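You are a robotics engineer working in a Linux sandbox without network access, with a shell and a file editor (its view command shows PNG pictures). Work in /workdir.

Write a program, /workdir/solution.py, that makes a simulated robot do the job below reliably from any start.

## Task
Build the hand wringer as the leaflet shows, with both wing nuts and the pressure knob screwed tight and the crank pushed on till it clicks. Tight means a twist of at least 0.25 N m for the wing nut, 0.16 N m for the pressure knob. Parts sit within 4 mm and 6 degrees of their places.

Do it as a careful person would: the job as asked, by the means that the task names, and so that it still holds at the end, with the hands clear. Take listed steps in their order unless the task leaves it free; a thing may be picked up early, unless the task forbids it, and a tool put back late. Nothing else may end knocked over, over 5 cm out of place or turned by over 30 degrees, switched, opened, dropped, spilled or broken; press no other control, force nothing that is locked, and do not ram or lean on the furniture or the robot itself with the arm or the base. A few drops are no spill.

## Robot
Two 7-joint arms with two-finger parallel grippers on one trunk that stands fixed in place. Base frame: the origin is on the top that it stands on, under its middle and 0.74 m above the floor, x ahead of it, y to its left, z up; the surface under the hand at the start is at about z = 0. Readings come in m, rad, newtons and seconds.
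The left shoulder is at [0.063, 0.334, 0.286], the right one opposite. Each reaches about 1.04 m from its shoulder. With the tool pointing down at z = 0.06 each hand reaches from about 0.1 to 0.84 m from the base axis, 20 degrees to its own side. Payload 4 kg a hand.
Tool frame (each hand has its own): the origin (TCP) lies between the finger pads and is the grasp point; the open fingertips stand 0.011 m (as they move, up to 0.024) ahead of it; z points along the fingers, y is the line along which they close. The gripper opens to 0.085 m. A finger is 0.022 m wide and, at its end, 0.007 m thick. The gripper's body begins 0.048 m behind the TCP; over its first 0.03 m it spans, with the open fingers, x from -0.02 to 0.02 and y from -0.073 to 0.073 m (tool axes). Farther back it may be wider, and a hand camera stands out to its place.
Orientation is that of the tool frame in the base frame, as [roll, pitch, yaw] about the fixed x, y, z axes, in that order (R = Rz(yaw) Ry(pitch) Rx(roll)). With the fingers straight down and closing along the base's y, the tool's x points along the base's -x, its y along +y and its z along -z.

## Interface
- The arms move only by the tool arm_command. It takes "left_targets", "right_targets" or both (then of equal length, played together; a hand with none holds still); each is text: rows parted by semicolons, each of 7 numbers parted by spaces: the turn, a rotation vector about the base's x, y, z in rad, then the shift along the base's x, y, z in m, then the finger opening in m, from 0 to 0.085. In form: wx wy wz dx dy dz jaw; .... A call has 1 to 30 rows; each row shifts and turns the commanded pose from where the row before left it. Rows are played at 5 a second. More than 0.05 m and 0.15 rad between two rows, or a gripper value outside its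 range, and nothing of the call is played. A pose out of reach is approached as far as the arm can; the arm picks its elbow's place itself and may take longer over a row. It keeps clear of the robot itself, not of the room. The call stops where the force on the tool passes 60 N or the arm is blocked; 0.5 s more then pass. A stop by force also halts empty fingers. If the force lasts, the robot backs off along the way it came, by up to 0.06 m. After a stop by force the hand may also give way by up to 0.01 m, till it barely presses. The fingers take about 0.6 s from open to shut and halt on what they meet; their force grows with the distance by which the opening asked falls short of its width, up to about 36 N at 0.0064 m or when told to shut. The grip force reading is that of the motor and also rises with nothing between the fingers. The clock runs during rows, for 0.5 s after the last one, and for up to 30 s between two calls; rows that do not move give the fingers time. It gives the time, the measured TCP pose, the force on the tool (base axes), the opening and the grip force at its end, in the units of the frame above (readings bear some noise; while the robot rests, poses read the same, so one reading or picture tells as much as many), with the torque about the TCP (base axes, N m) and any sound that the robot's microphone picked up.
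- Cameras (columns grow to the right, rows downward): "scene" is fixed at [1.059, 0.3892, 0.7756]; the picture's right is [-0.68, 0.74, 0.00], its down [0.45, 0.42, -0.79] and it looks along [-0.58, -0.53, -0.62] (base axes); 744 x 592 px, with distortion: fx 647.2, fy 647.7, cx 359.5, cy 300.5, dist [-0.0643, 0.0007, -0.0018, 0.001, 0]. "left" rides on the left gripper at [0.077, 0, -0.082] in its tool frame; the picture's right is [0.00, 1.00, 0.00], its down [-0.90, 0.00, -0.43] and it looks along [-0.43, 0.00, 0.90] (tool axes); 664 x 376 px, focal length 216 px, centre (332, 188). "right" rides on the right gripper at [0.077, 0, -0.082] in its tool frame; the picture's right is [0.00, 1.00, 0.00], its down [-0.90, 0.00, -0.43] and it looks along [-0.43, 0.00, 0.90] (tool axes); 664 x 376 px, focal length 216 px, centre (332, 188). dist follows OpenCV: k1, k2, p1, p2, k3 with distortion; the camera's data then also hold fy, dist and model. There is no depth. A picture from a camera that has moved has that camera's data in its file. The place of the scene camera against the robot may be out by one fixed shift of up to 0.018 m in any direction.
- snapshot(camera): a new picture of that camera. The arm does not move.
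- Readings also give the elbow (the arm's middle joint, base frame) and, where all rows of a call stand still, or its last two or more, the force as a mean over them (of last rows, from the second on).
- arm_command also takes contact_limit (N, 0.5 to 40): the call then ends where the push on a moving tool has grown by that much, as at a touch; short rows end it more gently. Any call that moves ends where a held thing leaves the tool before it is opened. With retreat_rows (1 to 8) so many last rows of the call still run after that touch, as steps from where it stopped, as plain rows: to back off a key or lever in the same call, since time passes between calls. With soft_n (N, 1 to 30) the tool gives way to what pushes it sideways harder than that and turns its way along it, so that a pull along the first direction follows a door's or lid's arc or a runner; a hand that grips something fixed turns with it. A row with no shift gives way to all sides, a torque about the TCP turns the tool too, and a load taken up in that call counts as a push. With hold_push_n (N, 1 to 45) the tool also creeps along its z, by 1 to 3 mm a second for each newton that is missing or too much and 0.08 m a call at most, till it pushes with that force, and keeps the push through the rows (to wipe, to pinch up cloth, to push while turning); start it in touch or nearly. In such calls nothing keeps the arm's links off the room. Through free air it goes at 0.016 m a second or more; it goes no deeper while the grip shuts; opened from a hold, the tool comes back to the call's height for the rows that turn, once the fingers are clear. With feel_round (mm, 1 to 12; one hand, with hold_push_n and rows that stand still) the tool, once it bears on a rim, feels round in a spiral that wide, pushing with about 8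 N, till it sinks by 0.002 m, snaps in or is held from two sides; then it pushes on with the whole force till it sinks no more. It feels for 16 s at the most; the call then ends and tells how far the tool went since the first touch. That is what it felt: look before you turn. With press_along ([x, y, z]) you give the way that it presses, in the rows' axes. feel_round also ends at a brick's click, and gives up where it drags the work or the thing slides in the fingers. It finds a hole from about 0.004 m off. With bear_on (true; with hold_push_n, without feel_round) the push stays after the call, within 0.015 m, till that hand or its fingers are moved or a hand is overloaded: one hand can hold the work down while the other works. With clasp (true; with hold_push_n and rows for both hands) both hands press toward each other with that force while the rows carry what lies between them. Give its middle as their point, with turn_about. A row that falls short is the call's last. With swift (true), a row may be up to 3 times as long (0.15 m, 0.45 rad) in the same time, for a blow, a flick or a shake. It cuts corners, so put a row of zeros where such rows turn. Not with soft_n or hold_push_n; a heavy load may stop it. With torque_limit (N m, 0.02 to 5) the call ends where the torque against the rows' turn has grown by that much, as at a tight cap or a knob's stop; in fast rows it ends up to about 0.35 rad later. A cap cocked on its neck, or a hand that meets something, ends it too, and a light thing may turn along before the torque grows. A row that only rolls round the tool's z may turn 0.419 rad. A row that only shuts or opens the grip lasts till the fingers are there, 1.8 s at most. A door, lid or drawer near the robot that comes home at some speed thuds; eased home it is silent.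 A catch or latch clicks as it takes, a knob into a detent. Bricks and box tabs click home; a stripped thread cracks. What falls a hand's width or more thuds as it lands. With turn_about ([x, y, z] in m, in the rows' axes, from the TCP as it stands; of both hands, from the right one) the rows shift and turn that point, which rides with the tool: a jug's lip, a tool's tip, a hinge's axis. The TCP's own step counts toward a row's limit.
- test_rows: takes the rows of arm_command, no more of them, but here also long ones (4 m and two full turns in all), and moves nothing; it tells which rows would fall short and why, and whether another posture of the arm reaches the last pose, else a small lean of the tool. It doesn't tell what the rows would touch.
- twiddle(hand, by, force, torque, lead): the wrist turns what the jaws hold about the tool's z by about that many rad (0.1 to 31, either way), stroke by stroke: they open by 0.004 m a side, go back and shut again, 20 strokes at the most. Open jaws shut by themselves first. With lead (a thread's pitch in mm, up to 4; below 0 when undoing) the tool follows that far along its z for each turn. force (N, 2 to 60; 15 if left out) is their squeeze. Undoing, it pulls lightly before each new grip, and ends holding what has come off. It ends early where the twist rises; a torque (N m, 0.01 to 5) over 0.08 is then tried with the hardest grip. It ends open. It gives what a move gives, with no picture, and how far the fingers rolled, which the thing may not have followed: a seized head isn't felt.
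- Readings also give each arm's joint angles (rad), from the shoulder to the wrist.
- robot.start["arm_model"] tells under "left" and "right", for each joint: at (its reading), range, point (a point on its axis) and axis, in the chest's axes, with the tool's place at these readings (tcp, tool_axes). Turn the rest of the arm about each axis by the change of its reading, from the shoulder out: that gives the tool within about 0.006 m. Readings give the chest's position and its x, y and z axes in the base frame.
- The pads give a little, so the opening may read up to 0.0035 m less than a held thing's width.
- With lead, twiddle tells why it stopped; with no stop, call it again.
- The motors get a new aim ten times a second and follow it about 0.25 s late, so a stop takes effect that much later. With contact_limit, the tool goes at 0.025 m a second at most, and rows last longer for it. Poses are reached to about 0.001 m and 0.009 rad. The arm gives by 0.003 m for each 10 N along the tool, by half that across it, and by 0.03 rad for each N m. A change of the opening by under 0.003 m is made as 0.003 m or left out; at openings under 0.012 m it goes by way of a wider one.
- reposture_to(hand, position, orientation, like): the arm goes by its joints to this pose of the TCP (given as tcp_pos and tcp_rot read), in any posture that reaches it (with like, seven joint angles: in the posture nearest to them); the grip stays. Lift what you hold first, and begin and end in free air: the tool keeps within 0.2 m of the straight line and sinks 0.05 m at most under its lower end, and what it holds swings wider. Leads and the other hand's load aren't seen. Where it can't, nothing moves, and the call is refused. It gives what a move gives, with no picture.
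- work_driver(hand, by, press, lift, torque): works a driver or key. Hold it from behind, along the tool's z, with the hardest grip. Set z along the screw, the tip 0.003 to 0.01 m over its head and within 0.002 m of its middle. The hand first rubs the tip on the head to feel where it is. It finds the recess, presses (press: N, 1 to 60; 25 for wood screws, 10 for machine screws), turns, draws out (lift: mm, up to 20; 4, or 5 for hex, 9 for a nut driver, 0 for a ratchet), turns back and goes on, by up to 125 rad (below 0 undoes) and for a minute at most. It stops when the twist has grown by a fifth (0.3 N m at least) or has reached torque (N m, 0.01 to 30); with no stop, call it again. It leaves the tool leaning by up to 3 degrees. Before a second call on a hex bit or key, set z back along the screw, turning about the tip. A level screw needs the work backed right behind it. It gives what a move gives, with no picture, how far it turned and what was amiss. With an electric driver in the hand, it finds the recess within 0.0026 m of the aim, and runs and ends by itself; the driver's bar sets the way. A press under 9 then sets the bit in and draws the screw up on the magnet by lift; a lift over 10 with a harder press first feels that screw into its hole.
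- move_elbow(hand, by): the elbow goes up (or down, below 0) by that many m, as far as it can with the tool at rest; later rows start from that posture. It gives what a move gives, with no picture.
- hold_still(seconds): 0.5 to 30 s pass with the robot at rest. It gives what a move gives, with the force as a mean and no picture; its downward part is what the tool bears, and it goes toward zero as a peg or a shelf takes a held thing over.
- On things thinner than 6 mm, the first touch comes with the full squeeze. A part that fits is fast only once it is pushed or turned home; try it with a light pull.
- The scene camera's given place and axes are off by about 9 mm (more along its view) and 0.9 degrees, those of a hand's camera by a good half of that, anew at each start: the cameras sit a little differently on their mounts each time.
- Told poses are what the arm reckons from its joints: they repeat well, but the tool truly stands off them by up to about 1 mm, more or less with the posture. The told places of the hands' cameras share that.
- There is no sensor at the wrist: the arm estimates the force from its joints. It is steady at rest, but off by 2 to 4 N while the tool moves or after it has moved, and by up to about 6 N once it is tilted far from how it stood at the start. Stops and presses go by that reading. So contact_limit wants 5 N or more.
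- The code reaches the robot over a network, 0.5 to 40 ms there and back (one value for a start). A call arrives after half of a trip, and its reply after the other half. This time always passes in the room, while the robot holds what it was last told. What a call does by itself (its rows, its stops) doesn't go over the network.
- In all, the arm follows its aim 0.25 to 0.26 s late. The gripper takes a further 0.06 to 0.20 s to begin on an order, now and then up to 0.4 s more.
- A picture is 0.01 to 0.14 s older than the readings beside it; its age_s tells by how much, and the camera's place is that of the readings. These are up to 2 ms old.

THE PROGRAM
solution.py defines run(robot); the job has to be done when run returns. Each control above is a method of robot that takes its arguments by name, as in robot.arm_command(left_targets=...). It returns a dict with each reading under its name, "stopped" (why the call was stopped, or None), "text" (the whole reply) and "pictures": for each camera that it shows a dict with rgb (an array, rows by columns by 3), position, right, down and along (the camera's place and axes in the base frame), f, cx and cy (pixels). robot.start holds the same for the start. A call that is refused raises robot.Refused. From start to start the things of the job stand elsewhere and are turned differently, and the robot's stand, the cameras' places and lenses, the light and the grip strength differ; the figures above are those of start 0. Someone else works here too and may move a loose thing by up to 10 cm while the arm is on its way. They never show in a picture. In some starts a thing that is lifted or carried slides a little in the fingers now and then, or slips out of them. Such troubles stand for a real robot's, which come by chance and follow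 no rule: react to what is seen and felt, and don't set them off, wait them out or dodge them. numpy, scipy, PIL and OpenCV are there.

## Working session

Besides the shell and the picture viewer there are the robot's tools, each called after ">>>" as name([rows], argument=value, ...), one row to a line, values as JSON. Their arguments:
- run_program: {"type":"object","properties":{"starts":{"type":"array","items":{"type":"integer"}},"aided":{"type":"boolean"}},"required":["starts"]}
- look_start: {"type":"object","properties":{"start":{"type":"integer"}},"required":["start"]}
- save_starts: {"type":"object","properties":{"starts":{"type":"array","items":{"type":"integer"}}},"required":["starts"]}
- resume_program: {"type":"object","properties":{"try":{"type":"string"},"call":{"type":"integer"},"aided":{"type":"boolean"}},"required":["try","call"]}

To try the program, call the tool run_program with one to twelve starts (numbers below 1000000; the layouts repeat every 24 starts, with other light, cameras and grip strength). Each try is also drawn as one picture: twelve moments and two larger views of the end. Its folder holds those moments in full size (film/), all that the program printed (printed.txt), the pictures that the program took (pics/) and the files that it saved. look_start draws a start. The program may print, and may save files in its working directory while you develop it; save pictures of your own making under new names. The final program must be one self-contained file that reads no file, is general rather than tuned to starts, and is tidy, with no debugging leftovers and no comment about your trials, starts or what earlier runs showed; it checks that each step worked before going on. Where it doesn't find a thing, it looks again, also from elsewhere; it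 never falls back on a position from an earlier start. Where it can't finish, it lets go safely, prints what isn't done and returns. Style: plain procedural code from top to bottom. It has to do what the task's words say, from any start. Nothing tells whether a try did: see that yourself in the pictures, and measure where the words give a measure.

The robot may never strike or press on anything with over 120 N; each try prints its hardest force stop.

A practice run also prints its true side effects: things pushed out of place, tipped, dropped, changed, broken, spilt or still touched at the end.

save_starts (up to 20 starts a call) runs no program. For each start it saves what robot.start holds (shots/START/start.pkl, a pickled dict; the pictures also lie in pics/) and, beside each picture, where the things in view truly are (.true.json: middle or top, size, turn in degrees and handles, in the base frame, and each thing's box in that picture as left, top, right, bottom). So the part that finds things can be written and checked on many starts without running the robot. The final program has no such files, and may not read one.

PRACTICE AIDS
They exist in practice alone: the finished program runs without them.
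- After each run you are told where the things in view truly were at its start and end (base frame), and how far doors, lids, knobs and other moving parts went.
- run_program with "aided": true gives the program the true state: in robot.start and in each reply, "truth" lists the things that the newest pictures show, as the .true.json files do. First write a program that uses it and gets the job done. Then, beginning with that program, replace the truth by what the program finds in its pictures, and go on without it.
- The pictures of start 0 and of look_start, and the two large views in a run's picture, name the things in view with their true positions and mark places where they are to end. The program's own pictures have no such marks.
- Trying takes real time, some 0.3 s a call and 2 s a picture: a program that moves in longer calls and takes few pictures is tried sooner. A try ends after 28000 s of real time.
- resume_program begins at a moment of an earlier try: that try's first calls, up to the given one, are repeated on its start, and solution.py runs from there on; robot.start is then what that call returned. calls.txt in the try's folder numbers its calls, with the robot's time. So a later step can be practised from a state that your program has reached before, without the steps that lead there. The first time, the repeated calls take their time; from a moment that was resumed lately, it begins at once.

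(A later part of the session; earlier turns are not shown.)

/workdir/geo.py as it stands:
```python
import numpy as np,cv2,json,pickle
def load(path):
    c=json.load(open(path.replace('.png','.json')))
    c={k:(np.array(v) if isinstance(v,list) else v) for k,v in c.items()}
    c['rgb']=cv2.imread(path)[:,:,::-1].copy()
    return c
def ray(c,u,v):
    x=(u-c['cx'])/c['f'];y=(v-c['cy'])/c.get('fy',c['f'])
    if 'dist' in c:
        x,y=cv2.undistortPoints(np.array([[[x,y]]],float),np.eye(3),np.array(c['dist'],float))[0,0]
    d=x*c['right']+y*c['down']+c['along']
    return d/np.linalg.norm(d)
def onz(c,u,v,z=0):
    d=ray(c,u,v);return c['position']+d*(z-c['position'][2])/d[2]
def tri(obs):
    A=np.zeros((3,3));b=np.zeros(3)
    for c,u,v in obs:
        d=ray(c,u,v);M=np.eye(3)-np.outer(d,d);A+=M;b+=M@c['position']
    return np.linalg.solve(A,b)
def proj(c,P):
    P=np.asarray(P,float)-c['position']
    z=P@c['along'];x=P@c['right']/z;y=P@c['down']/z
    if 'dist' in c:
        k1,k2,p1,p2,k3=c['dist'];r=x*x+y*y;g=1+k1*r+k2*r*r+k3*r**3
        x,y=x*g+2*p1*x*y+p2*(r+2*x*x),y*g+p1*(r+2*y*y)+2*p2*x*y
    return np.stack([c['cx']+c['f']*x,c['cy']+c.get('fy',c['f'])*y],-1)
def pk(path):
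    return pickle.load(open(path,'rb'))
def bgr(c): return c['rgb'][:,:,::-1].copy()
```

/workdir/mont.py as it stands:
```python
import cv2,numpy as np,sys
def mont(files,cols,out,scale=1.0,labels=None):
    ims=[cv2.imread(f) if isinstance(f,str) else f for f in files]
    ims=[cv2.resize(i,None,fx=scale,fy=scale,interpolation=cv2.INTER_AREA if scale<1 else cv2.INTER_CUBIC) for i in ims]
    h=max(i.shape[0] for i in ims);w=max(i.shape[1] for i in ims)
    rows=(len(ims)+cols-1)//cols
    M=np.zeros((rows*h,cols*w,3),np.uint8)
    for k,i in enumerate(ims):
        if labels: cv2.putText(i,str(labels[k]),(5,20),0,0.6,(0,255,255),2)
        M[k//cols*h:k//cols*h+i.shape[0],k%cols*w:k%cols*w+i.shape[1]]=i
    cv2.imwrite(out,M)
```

View /workdir/v/a.png

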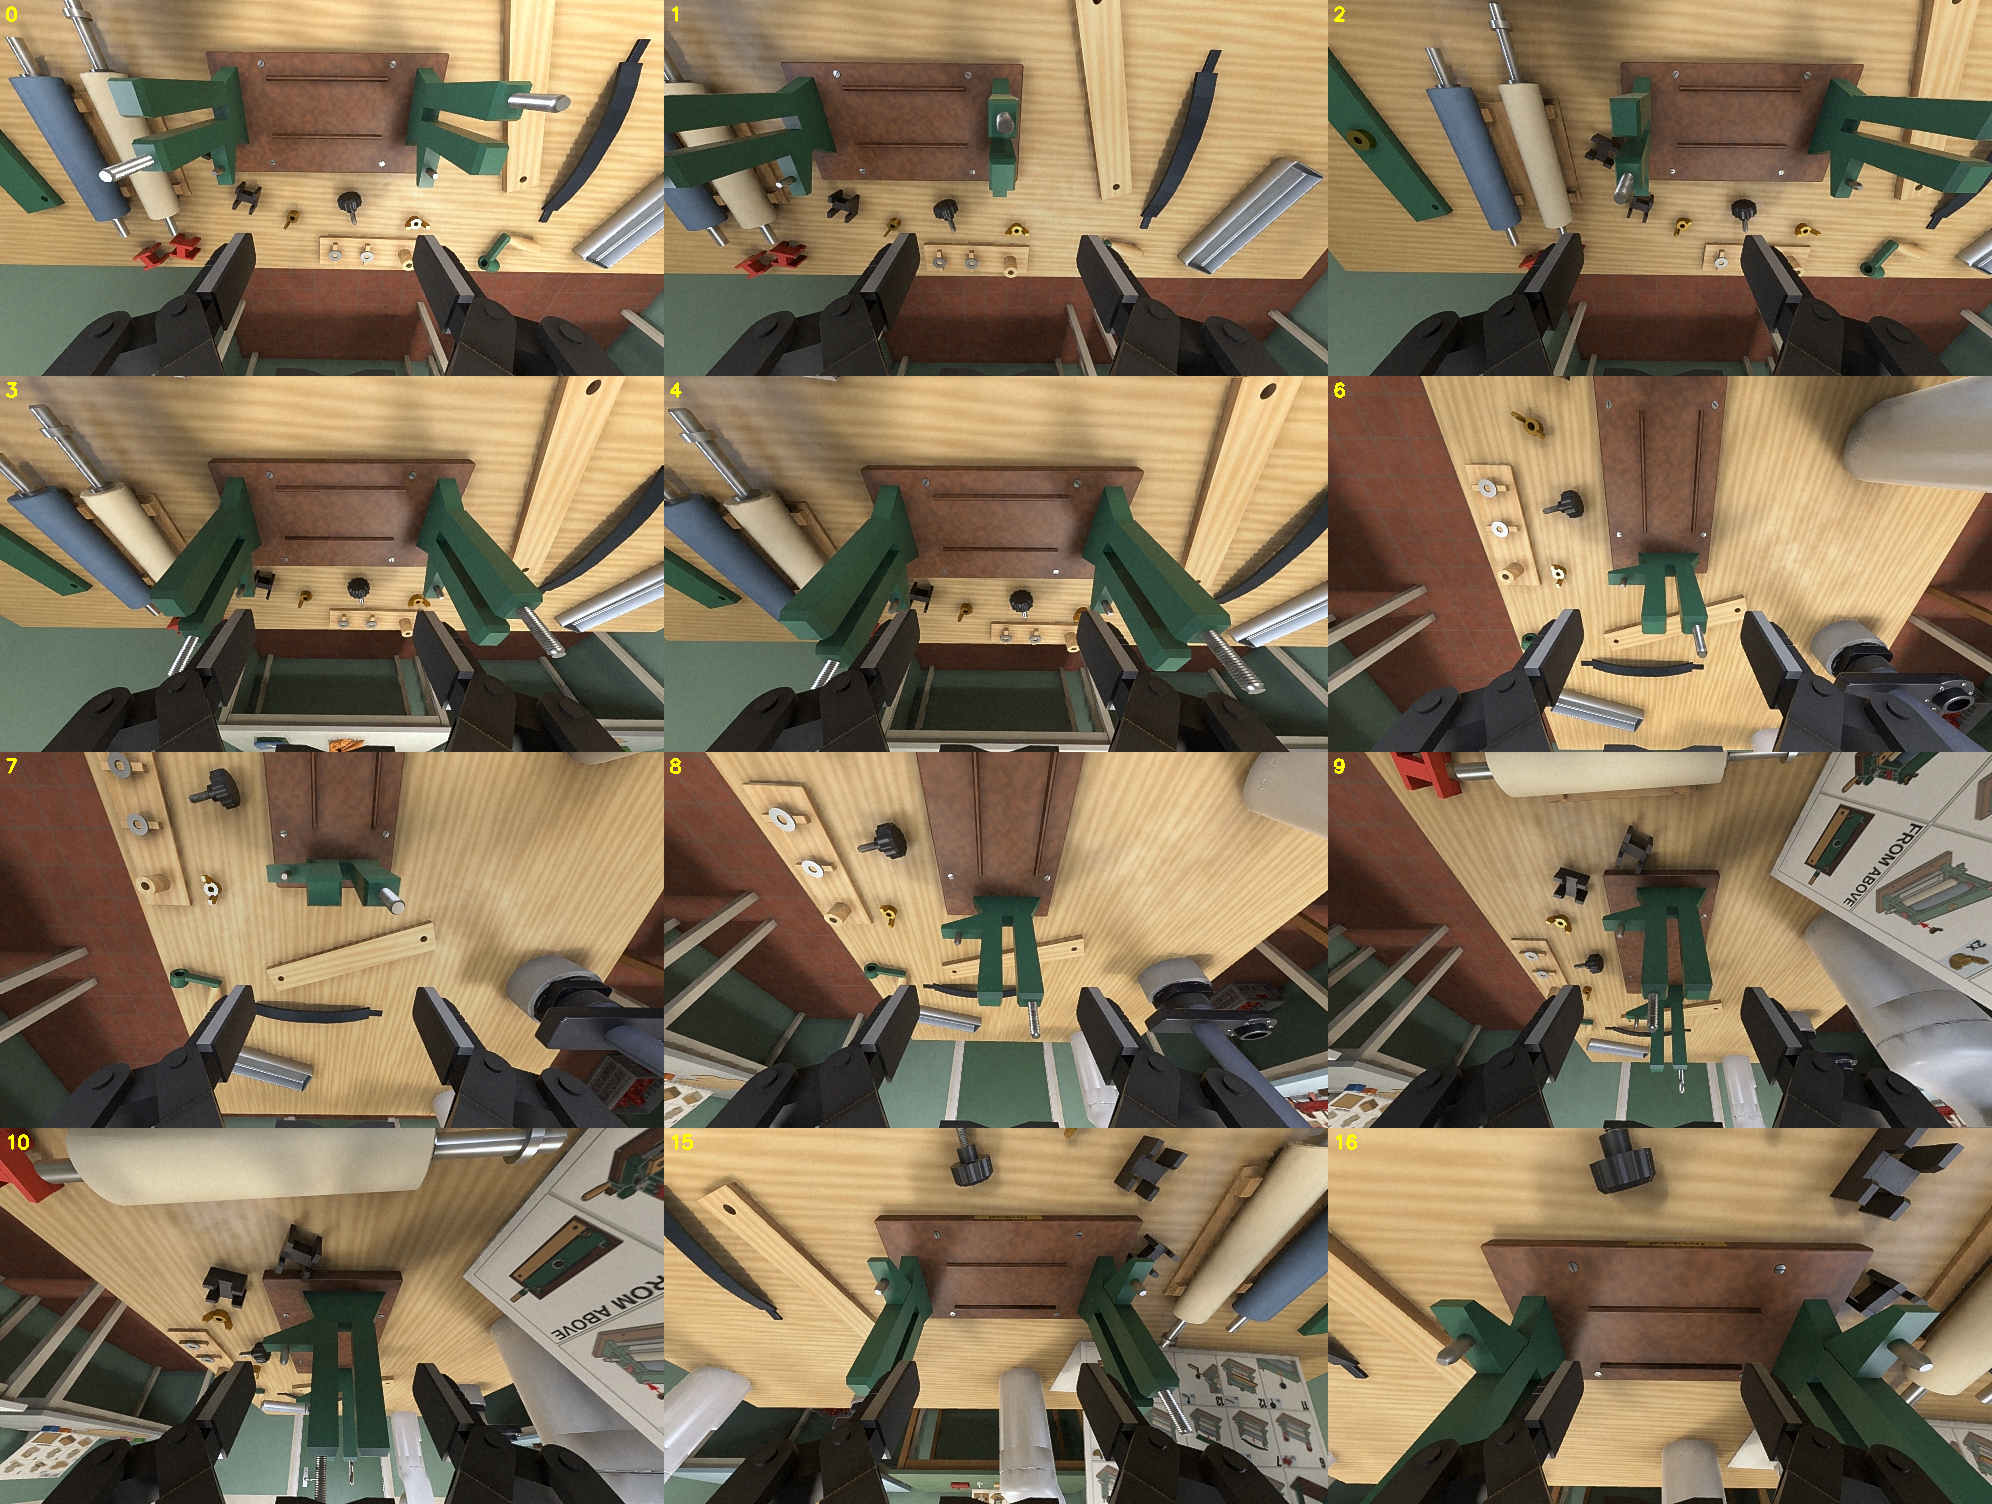

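```bash
cd /workdir; grep -n -A1 STOP runs/004_start0/printed.txt | cut -c1-400; python3 -c "
from mont import *
from geo import *
r=[24,25,26,28,29,31,32,34,36,37,38,41]
mont([bgr(pk('runs/004_start0/R%02d.pkl'%k))[:300] for k in r],3,'v/a.png',1.0,r)
r=[42,43,44,45,46,50,51,52,53,56,57,58]
mont([bgr(pk('runs/004_start0/R%02d.pkl'%k))[:300] for k in r],3,'v/b.png',1.0,r)
"
```

```text
(no output)
```

View /workdir/v/a.png

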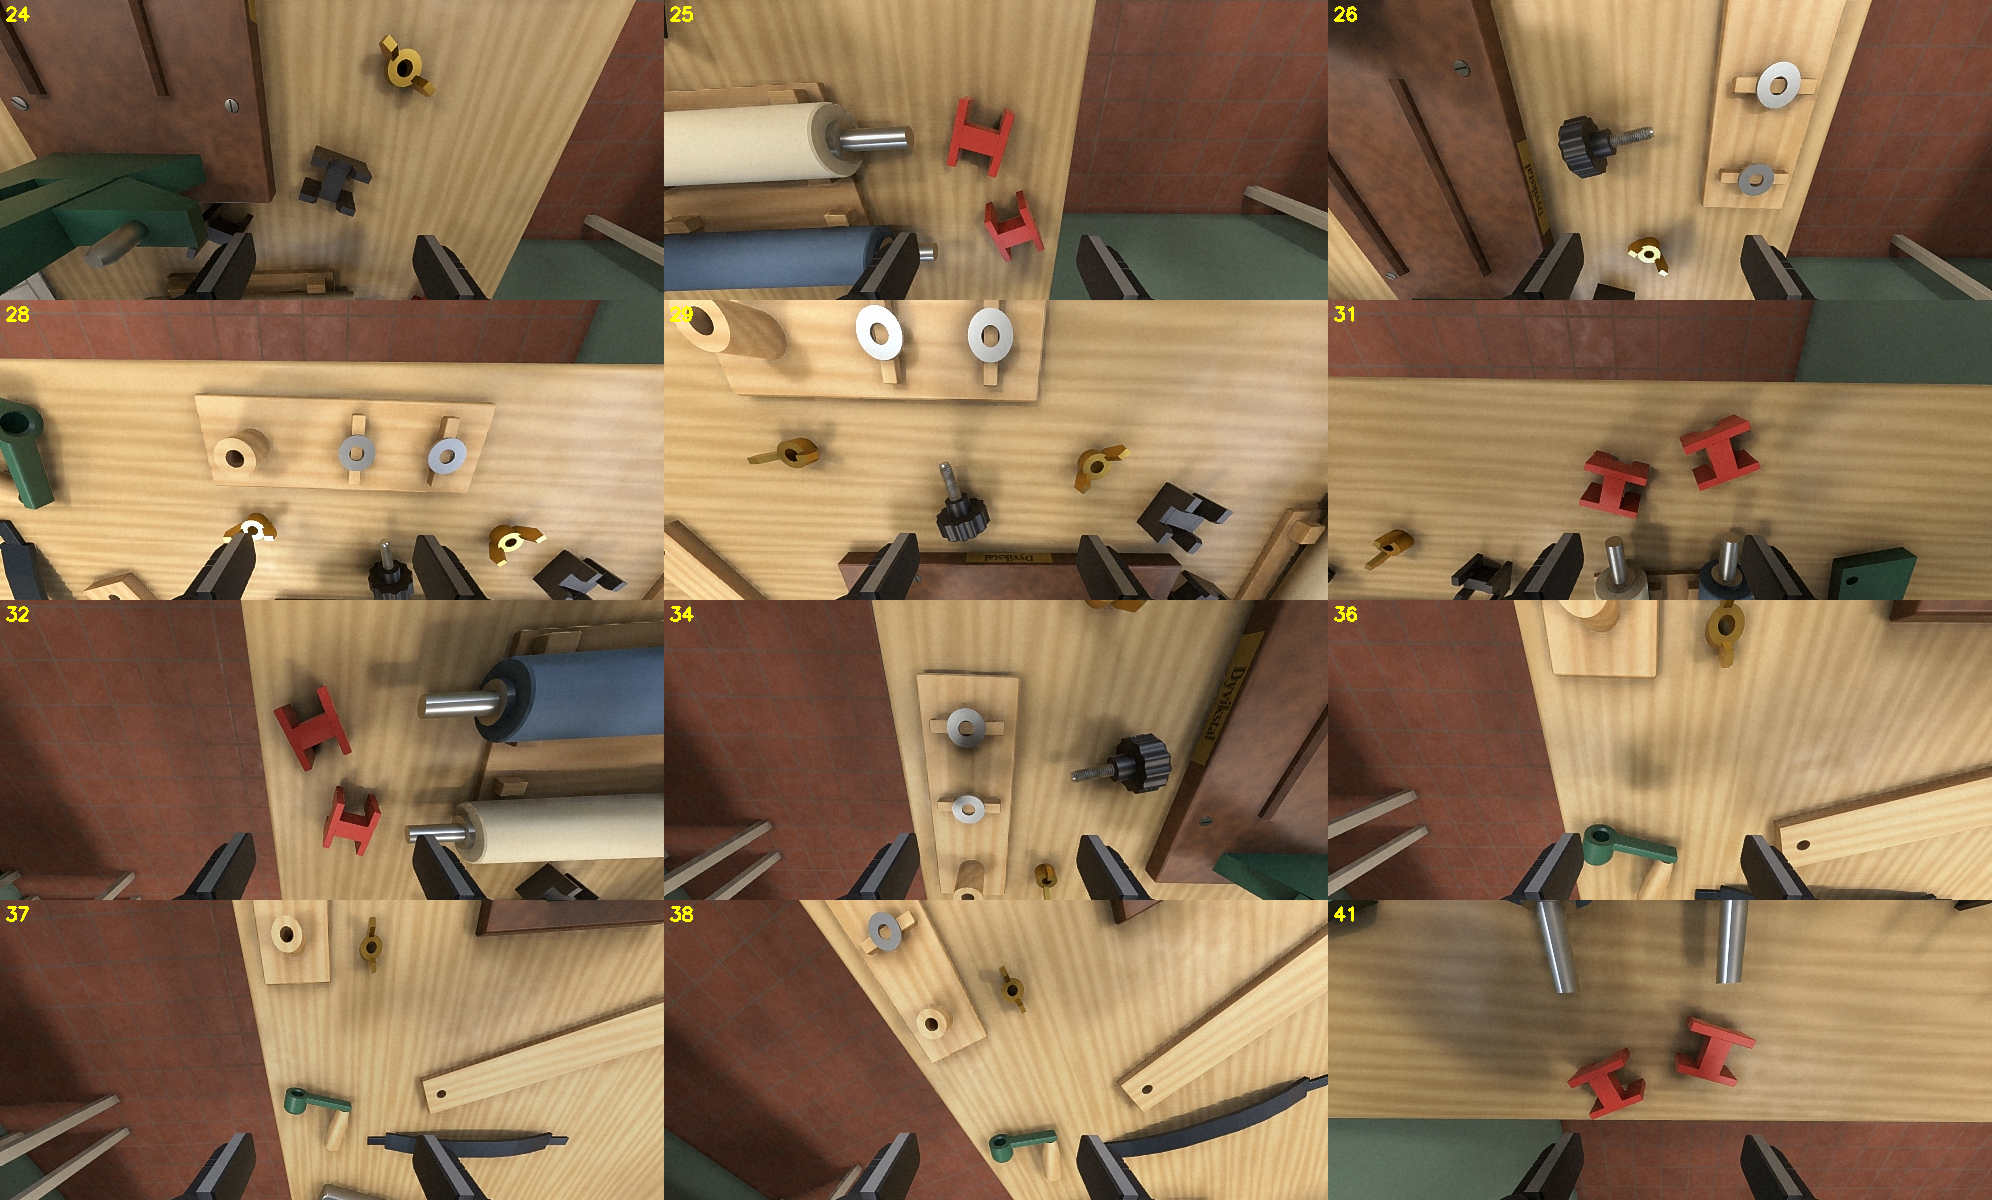

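View /workdir/v/b.png

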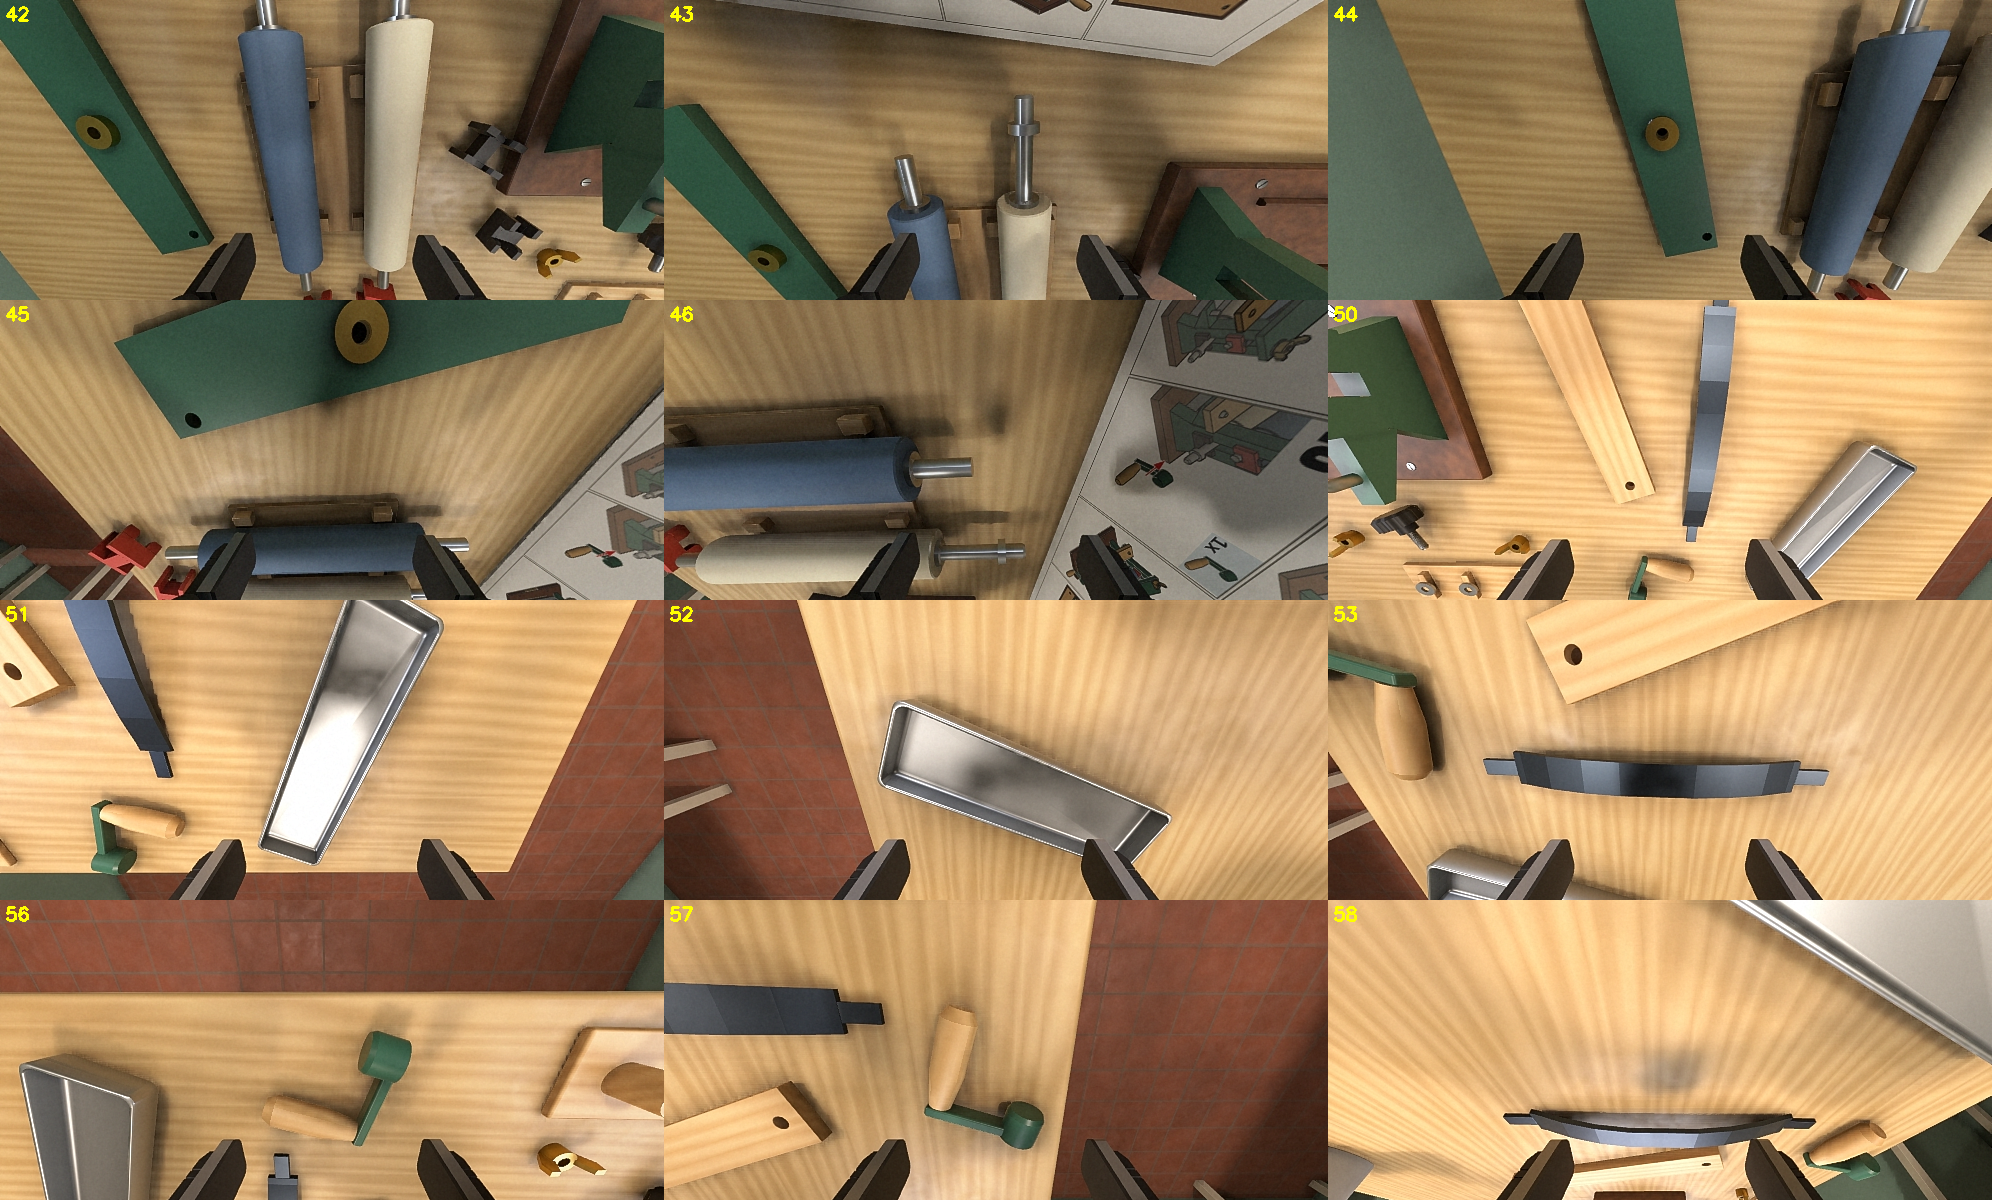

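```bash
cd /workdir; awk '/^goto/' runs/004_start0/printed.txt | python3 -c "
import sys,re
for l in sys.stdin:
    e=[float(x) for x in re.search(r'err \[(.*?)\] (\S+)',l).group(1).split()]
    a=float(re.search(r'err \[(.*?)\] (\S+)',l).group(2))
    if max(map(abs,e))>3 or a>0.02: print(l[:170].strip())
"
cat > zoom.py <<'E'
from geo import *
from mont import *
def crop(c,x0,y0,w,h,s,gain=1.0,grid=20):
    im=bgr(c)[y0:y0+h,x0:x0+w]
    im=(255*(im/255.)**(1/gain)).astype(np.uint8)
    im=cv2.resize(im,None,fx=s,fy=s,interpolation=cv2.INTER_CUBIC)
    if grid:
        for x in range(-(-x0//grid)*grid,x0+w,grid):
            X=int((x-x0+.5)*s);cv2.line(im,(X,0),(X,6),(255,255,0),1);cv2.putText(im,str(x),(X-12,18),0,0.4,(255,255,0),1)
        for y in range(-(-y0//grid)*grid,y0+h,grid):
            Y=int((y-y0+.5)*s);cv2.line(im,(0,Y),(6,Y),(255,255,0),1);cv2.putText(im,str(y),(8,Y+4),0,0.4,(255,255,0),1)
    return im
def R(k): return pk('runs/004_start0/R%02d.pkl'%k)
E
python3 -c "
from zoom import *
mont([crop(R(6),260,150,150,140,4,1.5),crop(R(10),240,140,170,210,3,1.5),crop(R(8),260,120,150,170,3.5,1.5),crop(R(0),390,45,190,150,3.3,1.5),crop(R(16),90,150,170,150,3.5,1.5),crop(R(1),300,50,90,160,3.7,1.5)],3,'v/a.png')
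"
```

```text
goto right [ 0.277 -0.28   0.19 ] err [ 14.1 -16.3   3.7] 0.051 q [ 1.915  0.571  2.396  2.532 -0.693  0.89  -2.224] F [0.3, -0.9, -0.9] t 11.2
goto right [ 0.307 -0.28   0.1  ] err [-10.3 -12.7  75.2] 0.084 q [ 2.786  0.166  2.77   2.527 -0.112  0.513 -3.074] F [0.8, -0.8, -0.2] t 14.0
goto right [ 0.337 -0.1    0.21 ] err [ -0.  -42.8  -0.9] 0.003 q [ 3.067 -0.86   1.627  1.854  0.85   1.695 -0.103] F [2.4, -0.2, -1.4] t 44.7
goto right [ 0.337 -0.08   0.14 ] err [  2.2 -61.8  69.2] 0.180 q [ 3.063 -0.859  1.627  1.854  0.853  1.689 -0.108] F [1.7, -0.2, -2.5] t 45.4
goto right [0.56  0.04  0.065] err [-31.2 -82.6   0.5] 0.003 q [ 3.058 -1.354  1.639  1.471  1.349  1.524 -2.948] F [0.9, -0.7, -1.7] t 80.0
goto right [ 0.5288 -0.0426  0.22  ] err [  1.   -1.9 -78.2] 0.005 q [ 3.061 -1.178  1.669  1.4    1.169  1.545 -2.875] F [0.3, 0.5, -0.6] t 82.3
goto right [0.58 0.02 0.22] err [-49.1 -64.4 -76.3] 1.538 q [ 3.063 -1.173  1.672  1.393  1.164  1.545 -2.894] F [1.5, 0.6, 0.4] t 83.1
goto right [0.58  0.02  0.065] err [-47.3 -64.2  77.5] 1.509 q [ 3.06  -1.19   1.649  1.395  1.189  1.557 -2.93 ] F [1.3, -0.8, 0.6] t 83.8
goto right [ 0.56  -0.2    0.065] err [-19.  110.9  56.4] 1.088 q [ 3.054 -0.909  2.175  1.477  0.775  1.157 -3.06 ] F [1.1, 1.7, -0.1] t 85.2
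goto right [ 0.52  -0.29   0.065] err [ 18.5 173.9  50.3] 0.958 q [ 3.06  -0.827  2.34   1.532  0.634  1.049 -3.056] F [1.1, 0.0, 1.1] t 86.1
```

View /workdir/v/a.png

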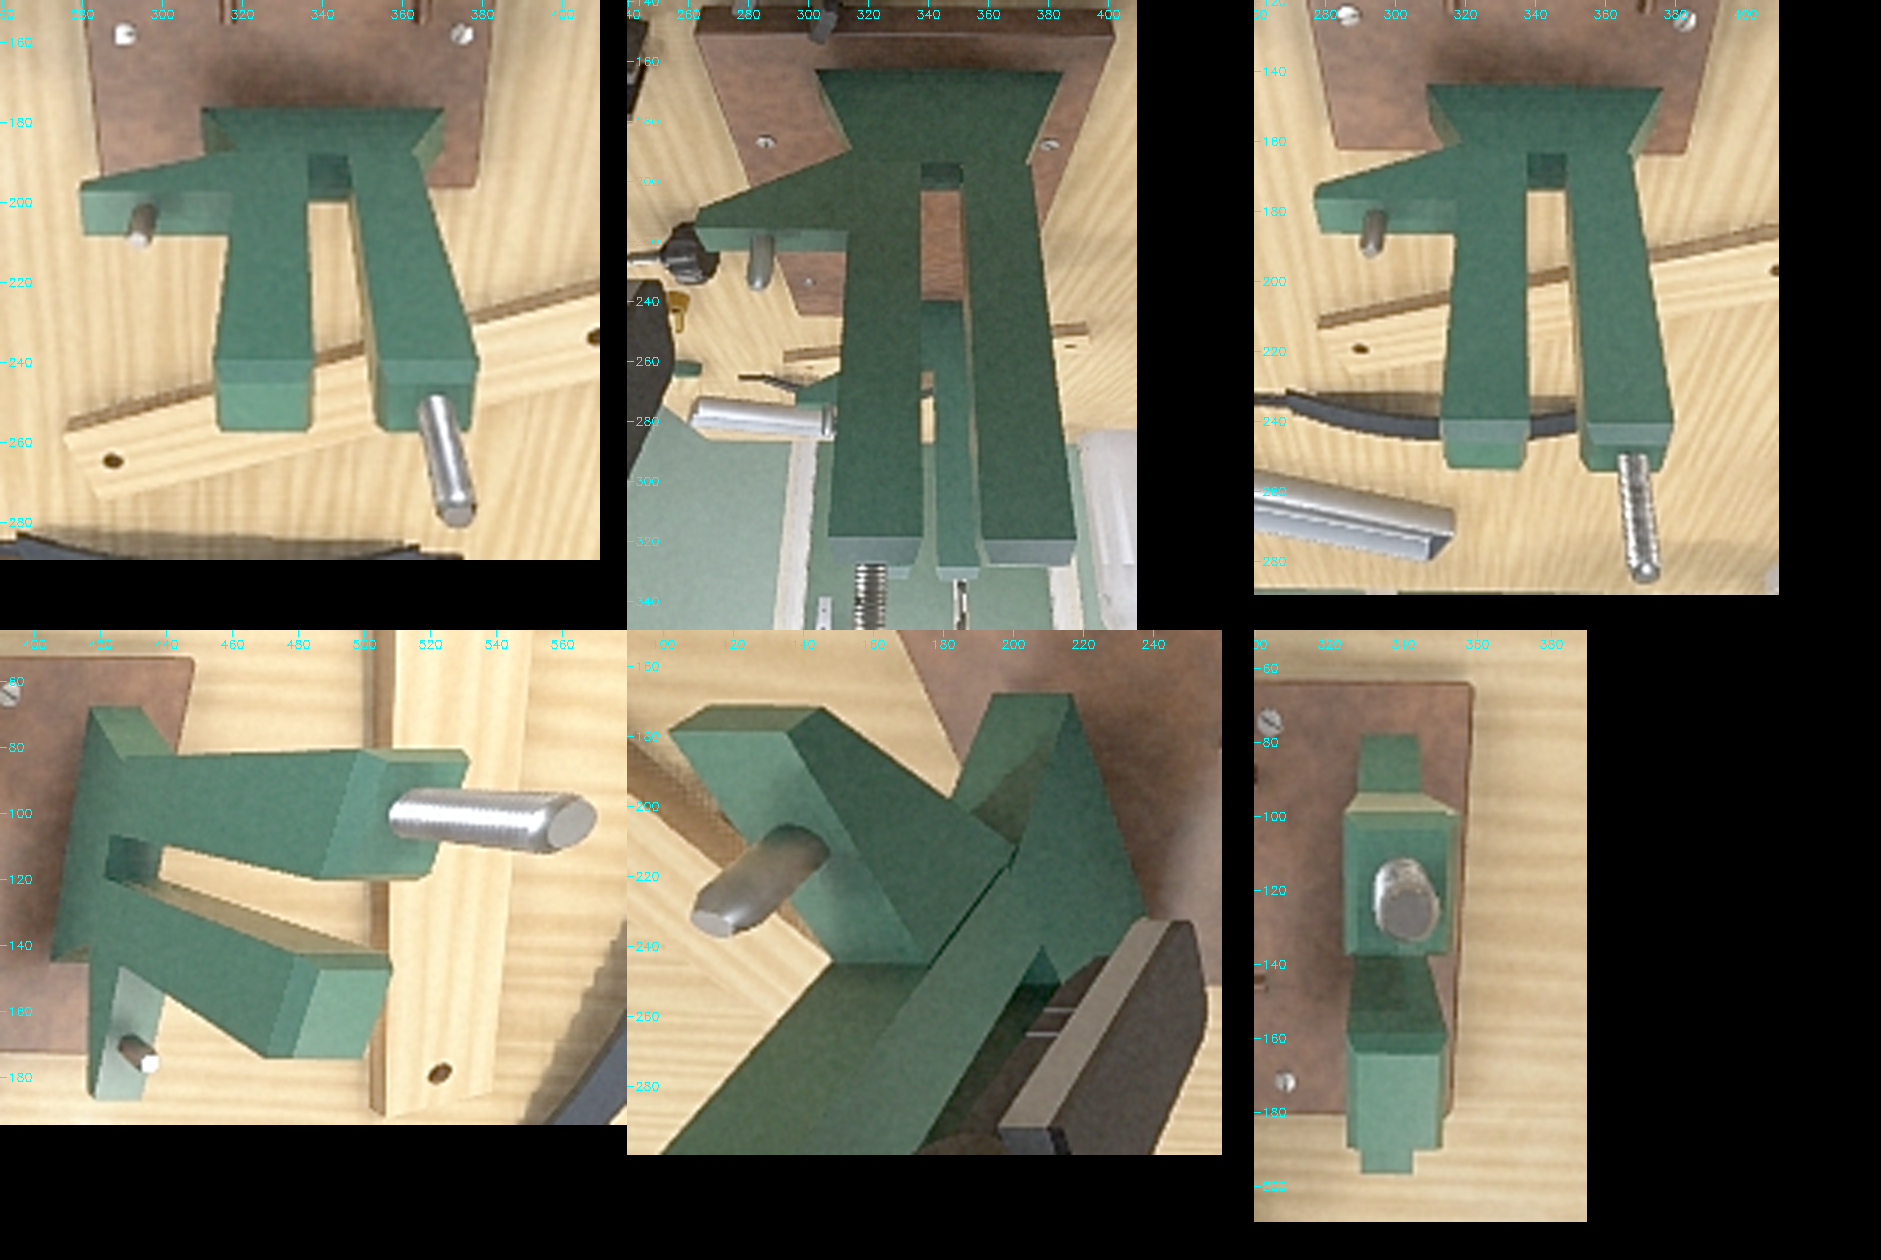

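```bash
cd /workdir; python3 -c "
from zoom import *
np.set_printoptions(precision=4,suppress=True)
a,b=R(6),R(0)
for n,p,q in [('foot f',(310.3,176.5),(405,144.8)),('foot b',(370.3,176.5),(416.5,67.8)),('slot f',(336.5,188),(421.3,120)),('slot b',(346.5,188),(423.1,106.9)),('p1',(313.3,239.5),(469.8,173.9)),('p2',(338,239.5),(478.3,142.7)),('p3',(354,239.5),(485.3,120)),('p4',(378.8,239.5),(497.7,80.6)),('stud',(373.8,278),(562.5,102.4)),('peg',(294.3,209),(434.7,175.7)),('brk',(280.3,197.5),(418.6,186.9)),('screw f',(290.5,158),(381.5,163.5)),('screw b',(374.7,158),(391.5,63.5))]:
    P=tri([(a,*p),(b,*q)]);print(n,P,proj(a,P)-p)
for p in [(207,52),(448,54),(218,172),(261,63),(272,163),(266,77),(387,78),(273,136),(381,137)]: print(p,onz(b,*p,0.014))
c=R(0);p,Rt=c['tcp'];print(Rt.T@(c['position']-p),Rt.T@np.array([c['right'],c['down'],c['along']]).T)
c=R(10);p,Rt=c['tcp'];print(Rt.T@(c['position']-p),Rt.T@np.array([c['right'],c['down'],c['along']]).T)
print({k:v for k,v in c.items() if k!='rgb'})
"
python3 -c "
from zoom import *
mont([crop(R(24),285,130,100,100,4.5,1.8),crop(R(29),460,165,120,100,4,1.8),crop(R(25),270,85,110,100,4.5,1.3),crop(R(31),240,100,200,130,2.4,1.3),crop(R(24),360,20,100,90,4.7,1.3),crop(R(28),470,200,90,80,5.3,1.3),crop(R(34),395,115,130,100,3.7,1.6),crop(R(36),245,200,120,100,4,1.3),crop(R(56),250,115,180,140,2.6,1.3),crop(R(43),320,85,90,130,3.5,1.3),crop(R(46),260,220,120,70,4,1.6),crop(R(28),190,90,200,110,2.4,1.0)],4,'v/a.png')
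"
```

```text
foot f [ 0.3663 -0.1908  0.0338] [-0.4729  1.1096]
foot b [ 0.2823 -0.1894  0.0312] [-0.4411  0.8161]
slot f [ 0.3309 -0.1918  0.0738] [-0.559   1.3234]
slot b [ 0.3186 -0.1919  0.0737] [-0.4979  1.1078]
p1 [ 0.352  -0.1904  0.168 ] [-0.3262  1.0445]
p2 [ 0.3314 -0.1909  0.1684] [-0.2275  0.7255]
p3 [ 0.3181 -0.1903  0.1679] [-0.2221  0.7013]
p4 [ 0.2973 -0.1895  0.1673] [-0.2482  0.7447]
stud [ 0.3063 -0.1802  0.1988] [-0.16   0.998]
peg [ 0.378  -0.1825  0.1069] [-0.4794  1.3184]
brk [ 0.3946 -0.1917  0.0969] [-0.5209  1.3587]
screw f [ 0.3922 -0.2167  0.0301] [-0.4809  1.082 ]
screw b [ 0.2784 -0.2171  0.0324] [-0.3939  0.6301]
(207, 52) [ 0.2662 -0.4219  0.014 ]
(448, 54) [ 0.2681 -0.149   0.014 ]
(218, 172) [ 0.4116 -0.4426  0.014 ]
(261, 63) [ 0.277  -0.3623  0.014 ]
(272, 163) [ 0.398  -0.3641  0.014 ]
(266, 77) [ 0.2913 -0.3584  0.014 ]
(387, 78) [ 0.2923 -0.2154  0.014 ]
(273, 136) [ 0.3606 -0.3583  0.014 ]
(381, 137) [ 0.3618 -0.2157  0.014 ]
[ 0.0772 -0.0004 -0.0803] [[-0.0014 -0.9029 -0.43  ]
 [ 1.     -0.0019  0.0007]
 [-0.0015 -0.43    0.9029]]
[ 0.0777  0.0005 -0.0809] [[-0.0006 -0.9021 -0.4317]
 [ 1.     -0.0007  0.    ]
 [-0.0002 -0.4317  0.9021]]
{'position': array([ 0.3356, -0.588 ,  0.1715]), 'right': array([-1.    ,  0.0014, -0.0009]), 'down': array([0.0001, 0.5642, 0.8257]), 'along': array([ 0.0016,  0.8257, -0.5642]), 'f': 215.6, 'cx': 332.0, 'cy': 188.0, 'age_s': 0.027, 'tcp': (array([ 0.3363, -0.4802,  0.1404]), array([[-0.0002, -1.    ,  0.0017],
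       [-0.8653,  0.001 ,  0.5012],
       [-0.5012, -0.0014, -0.8653]]))}
```

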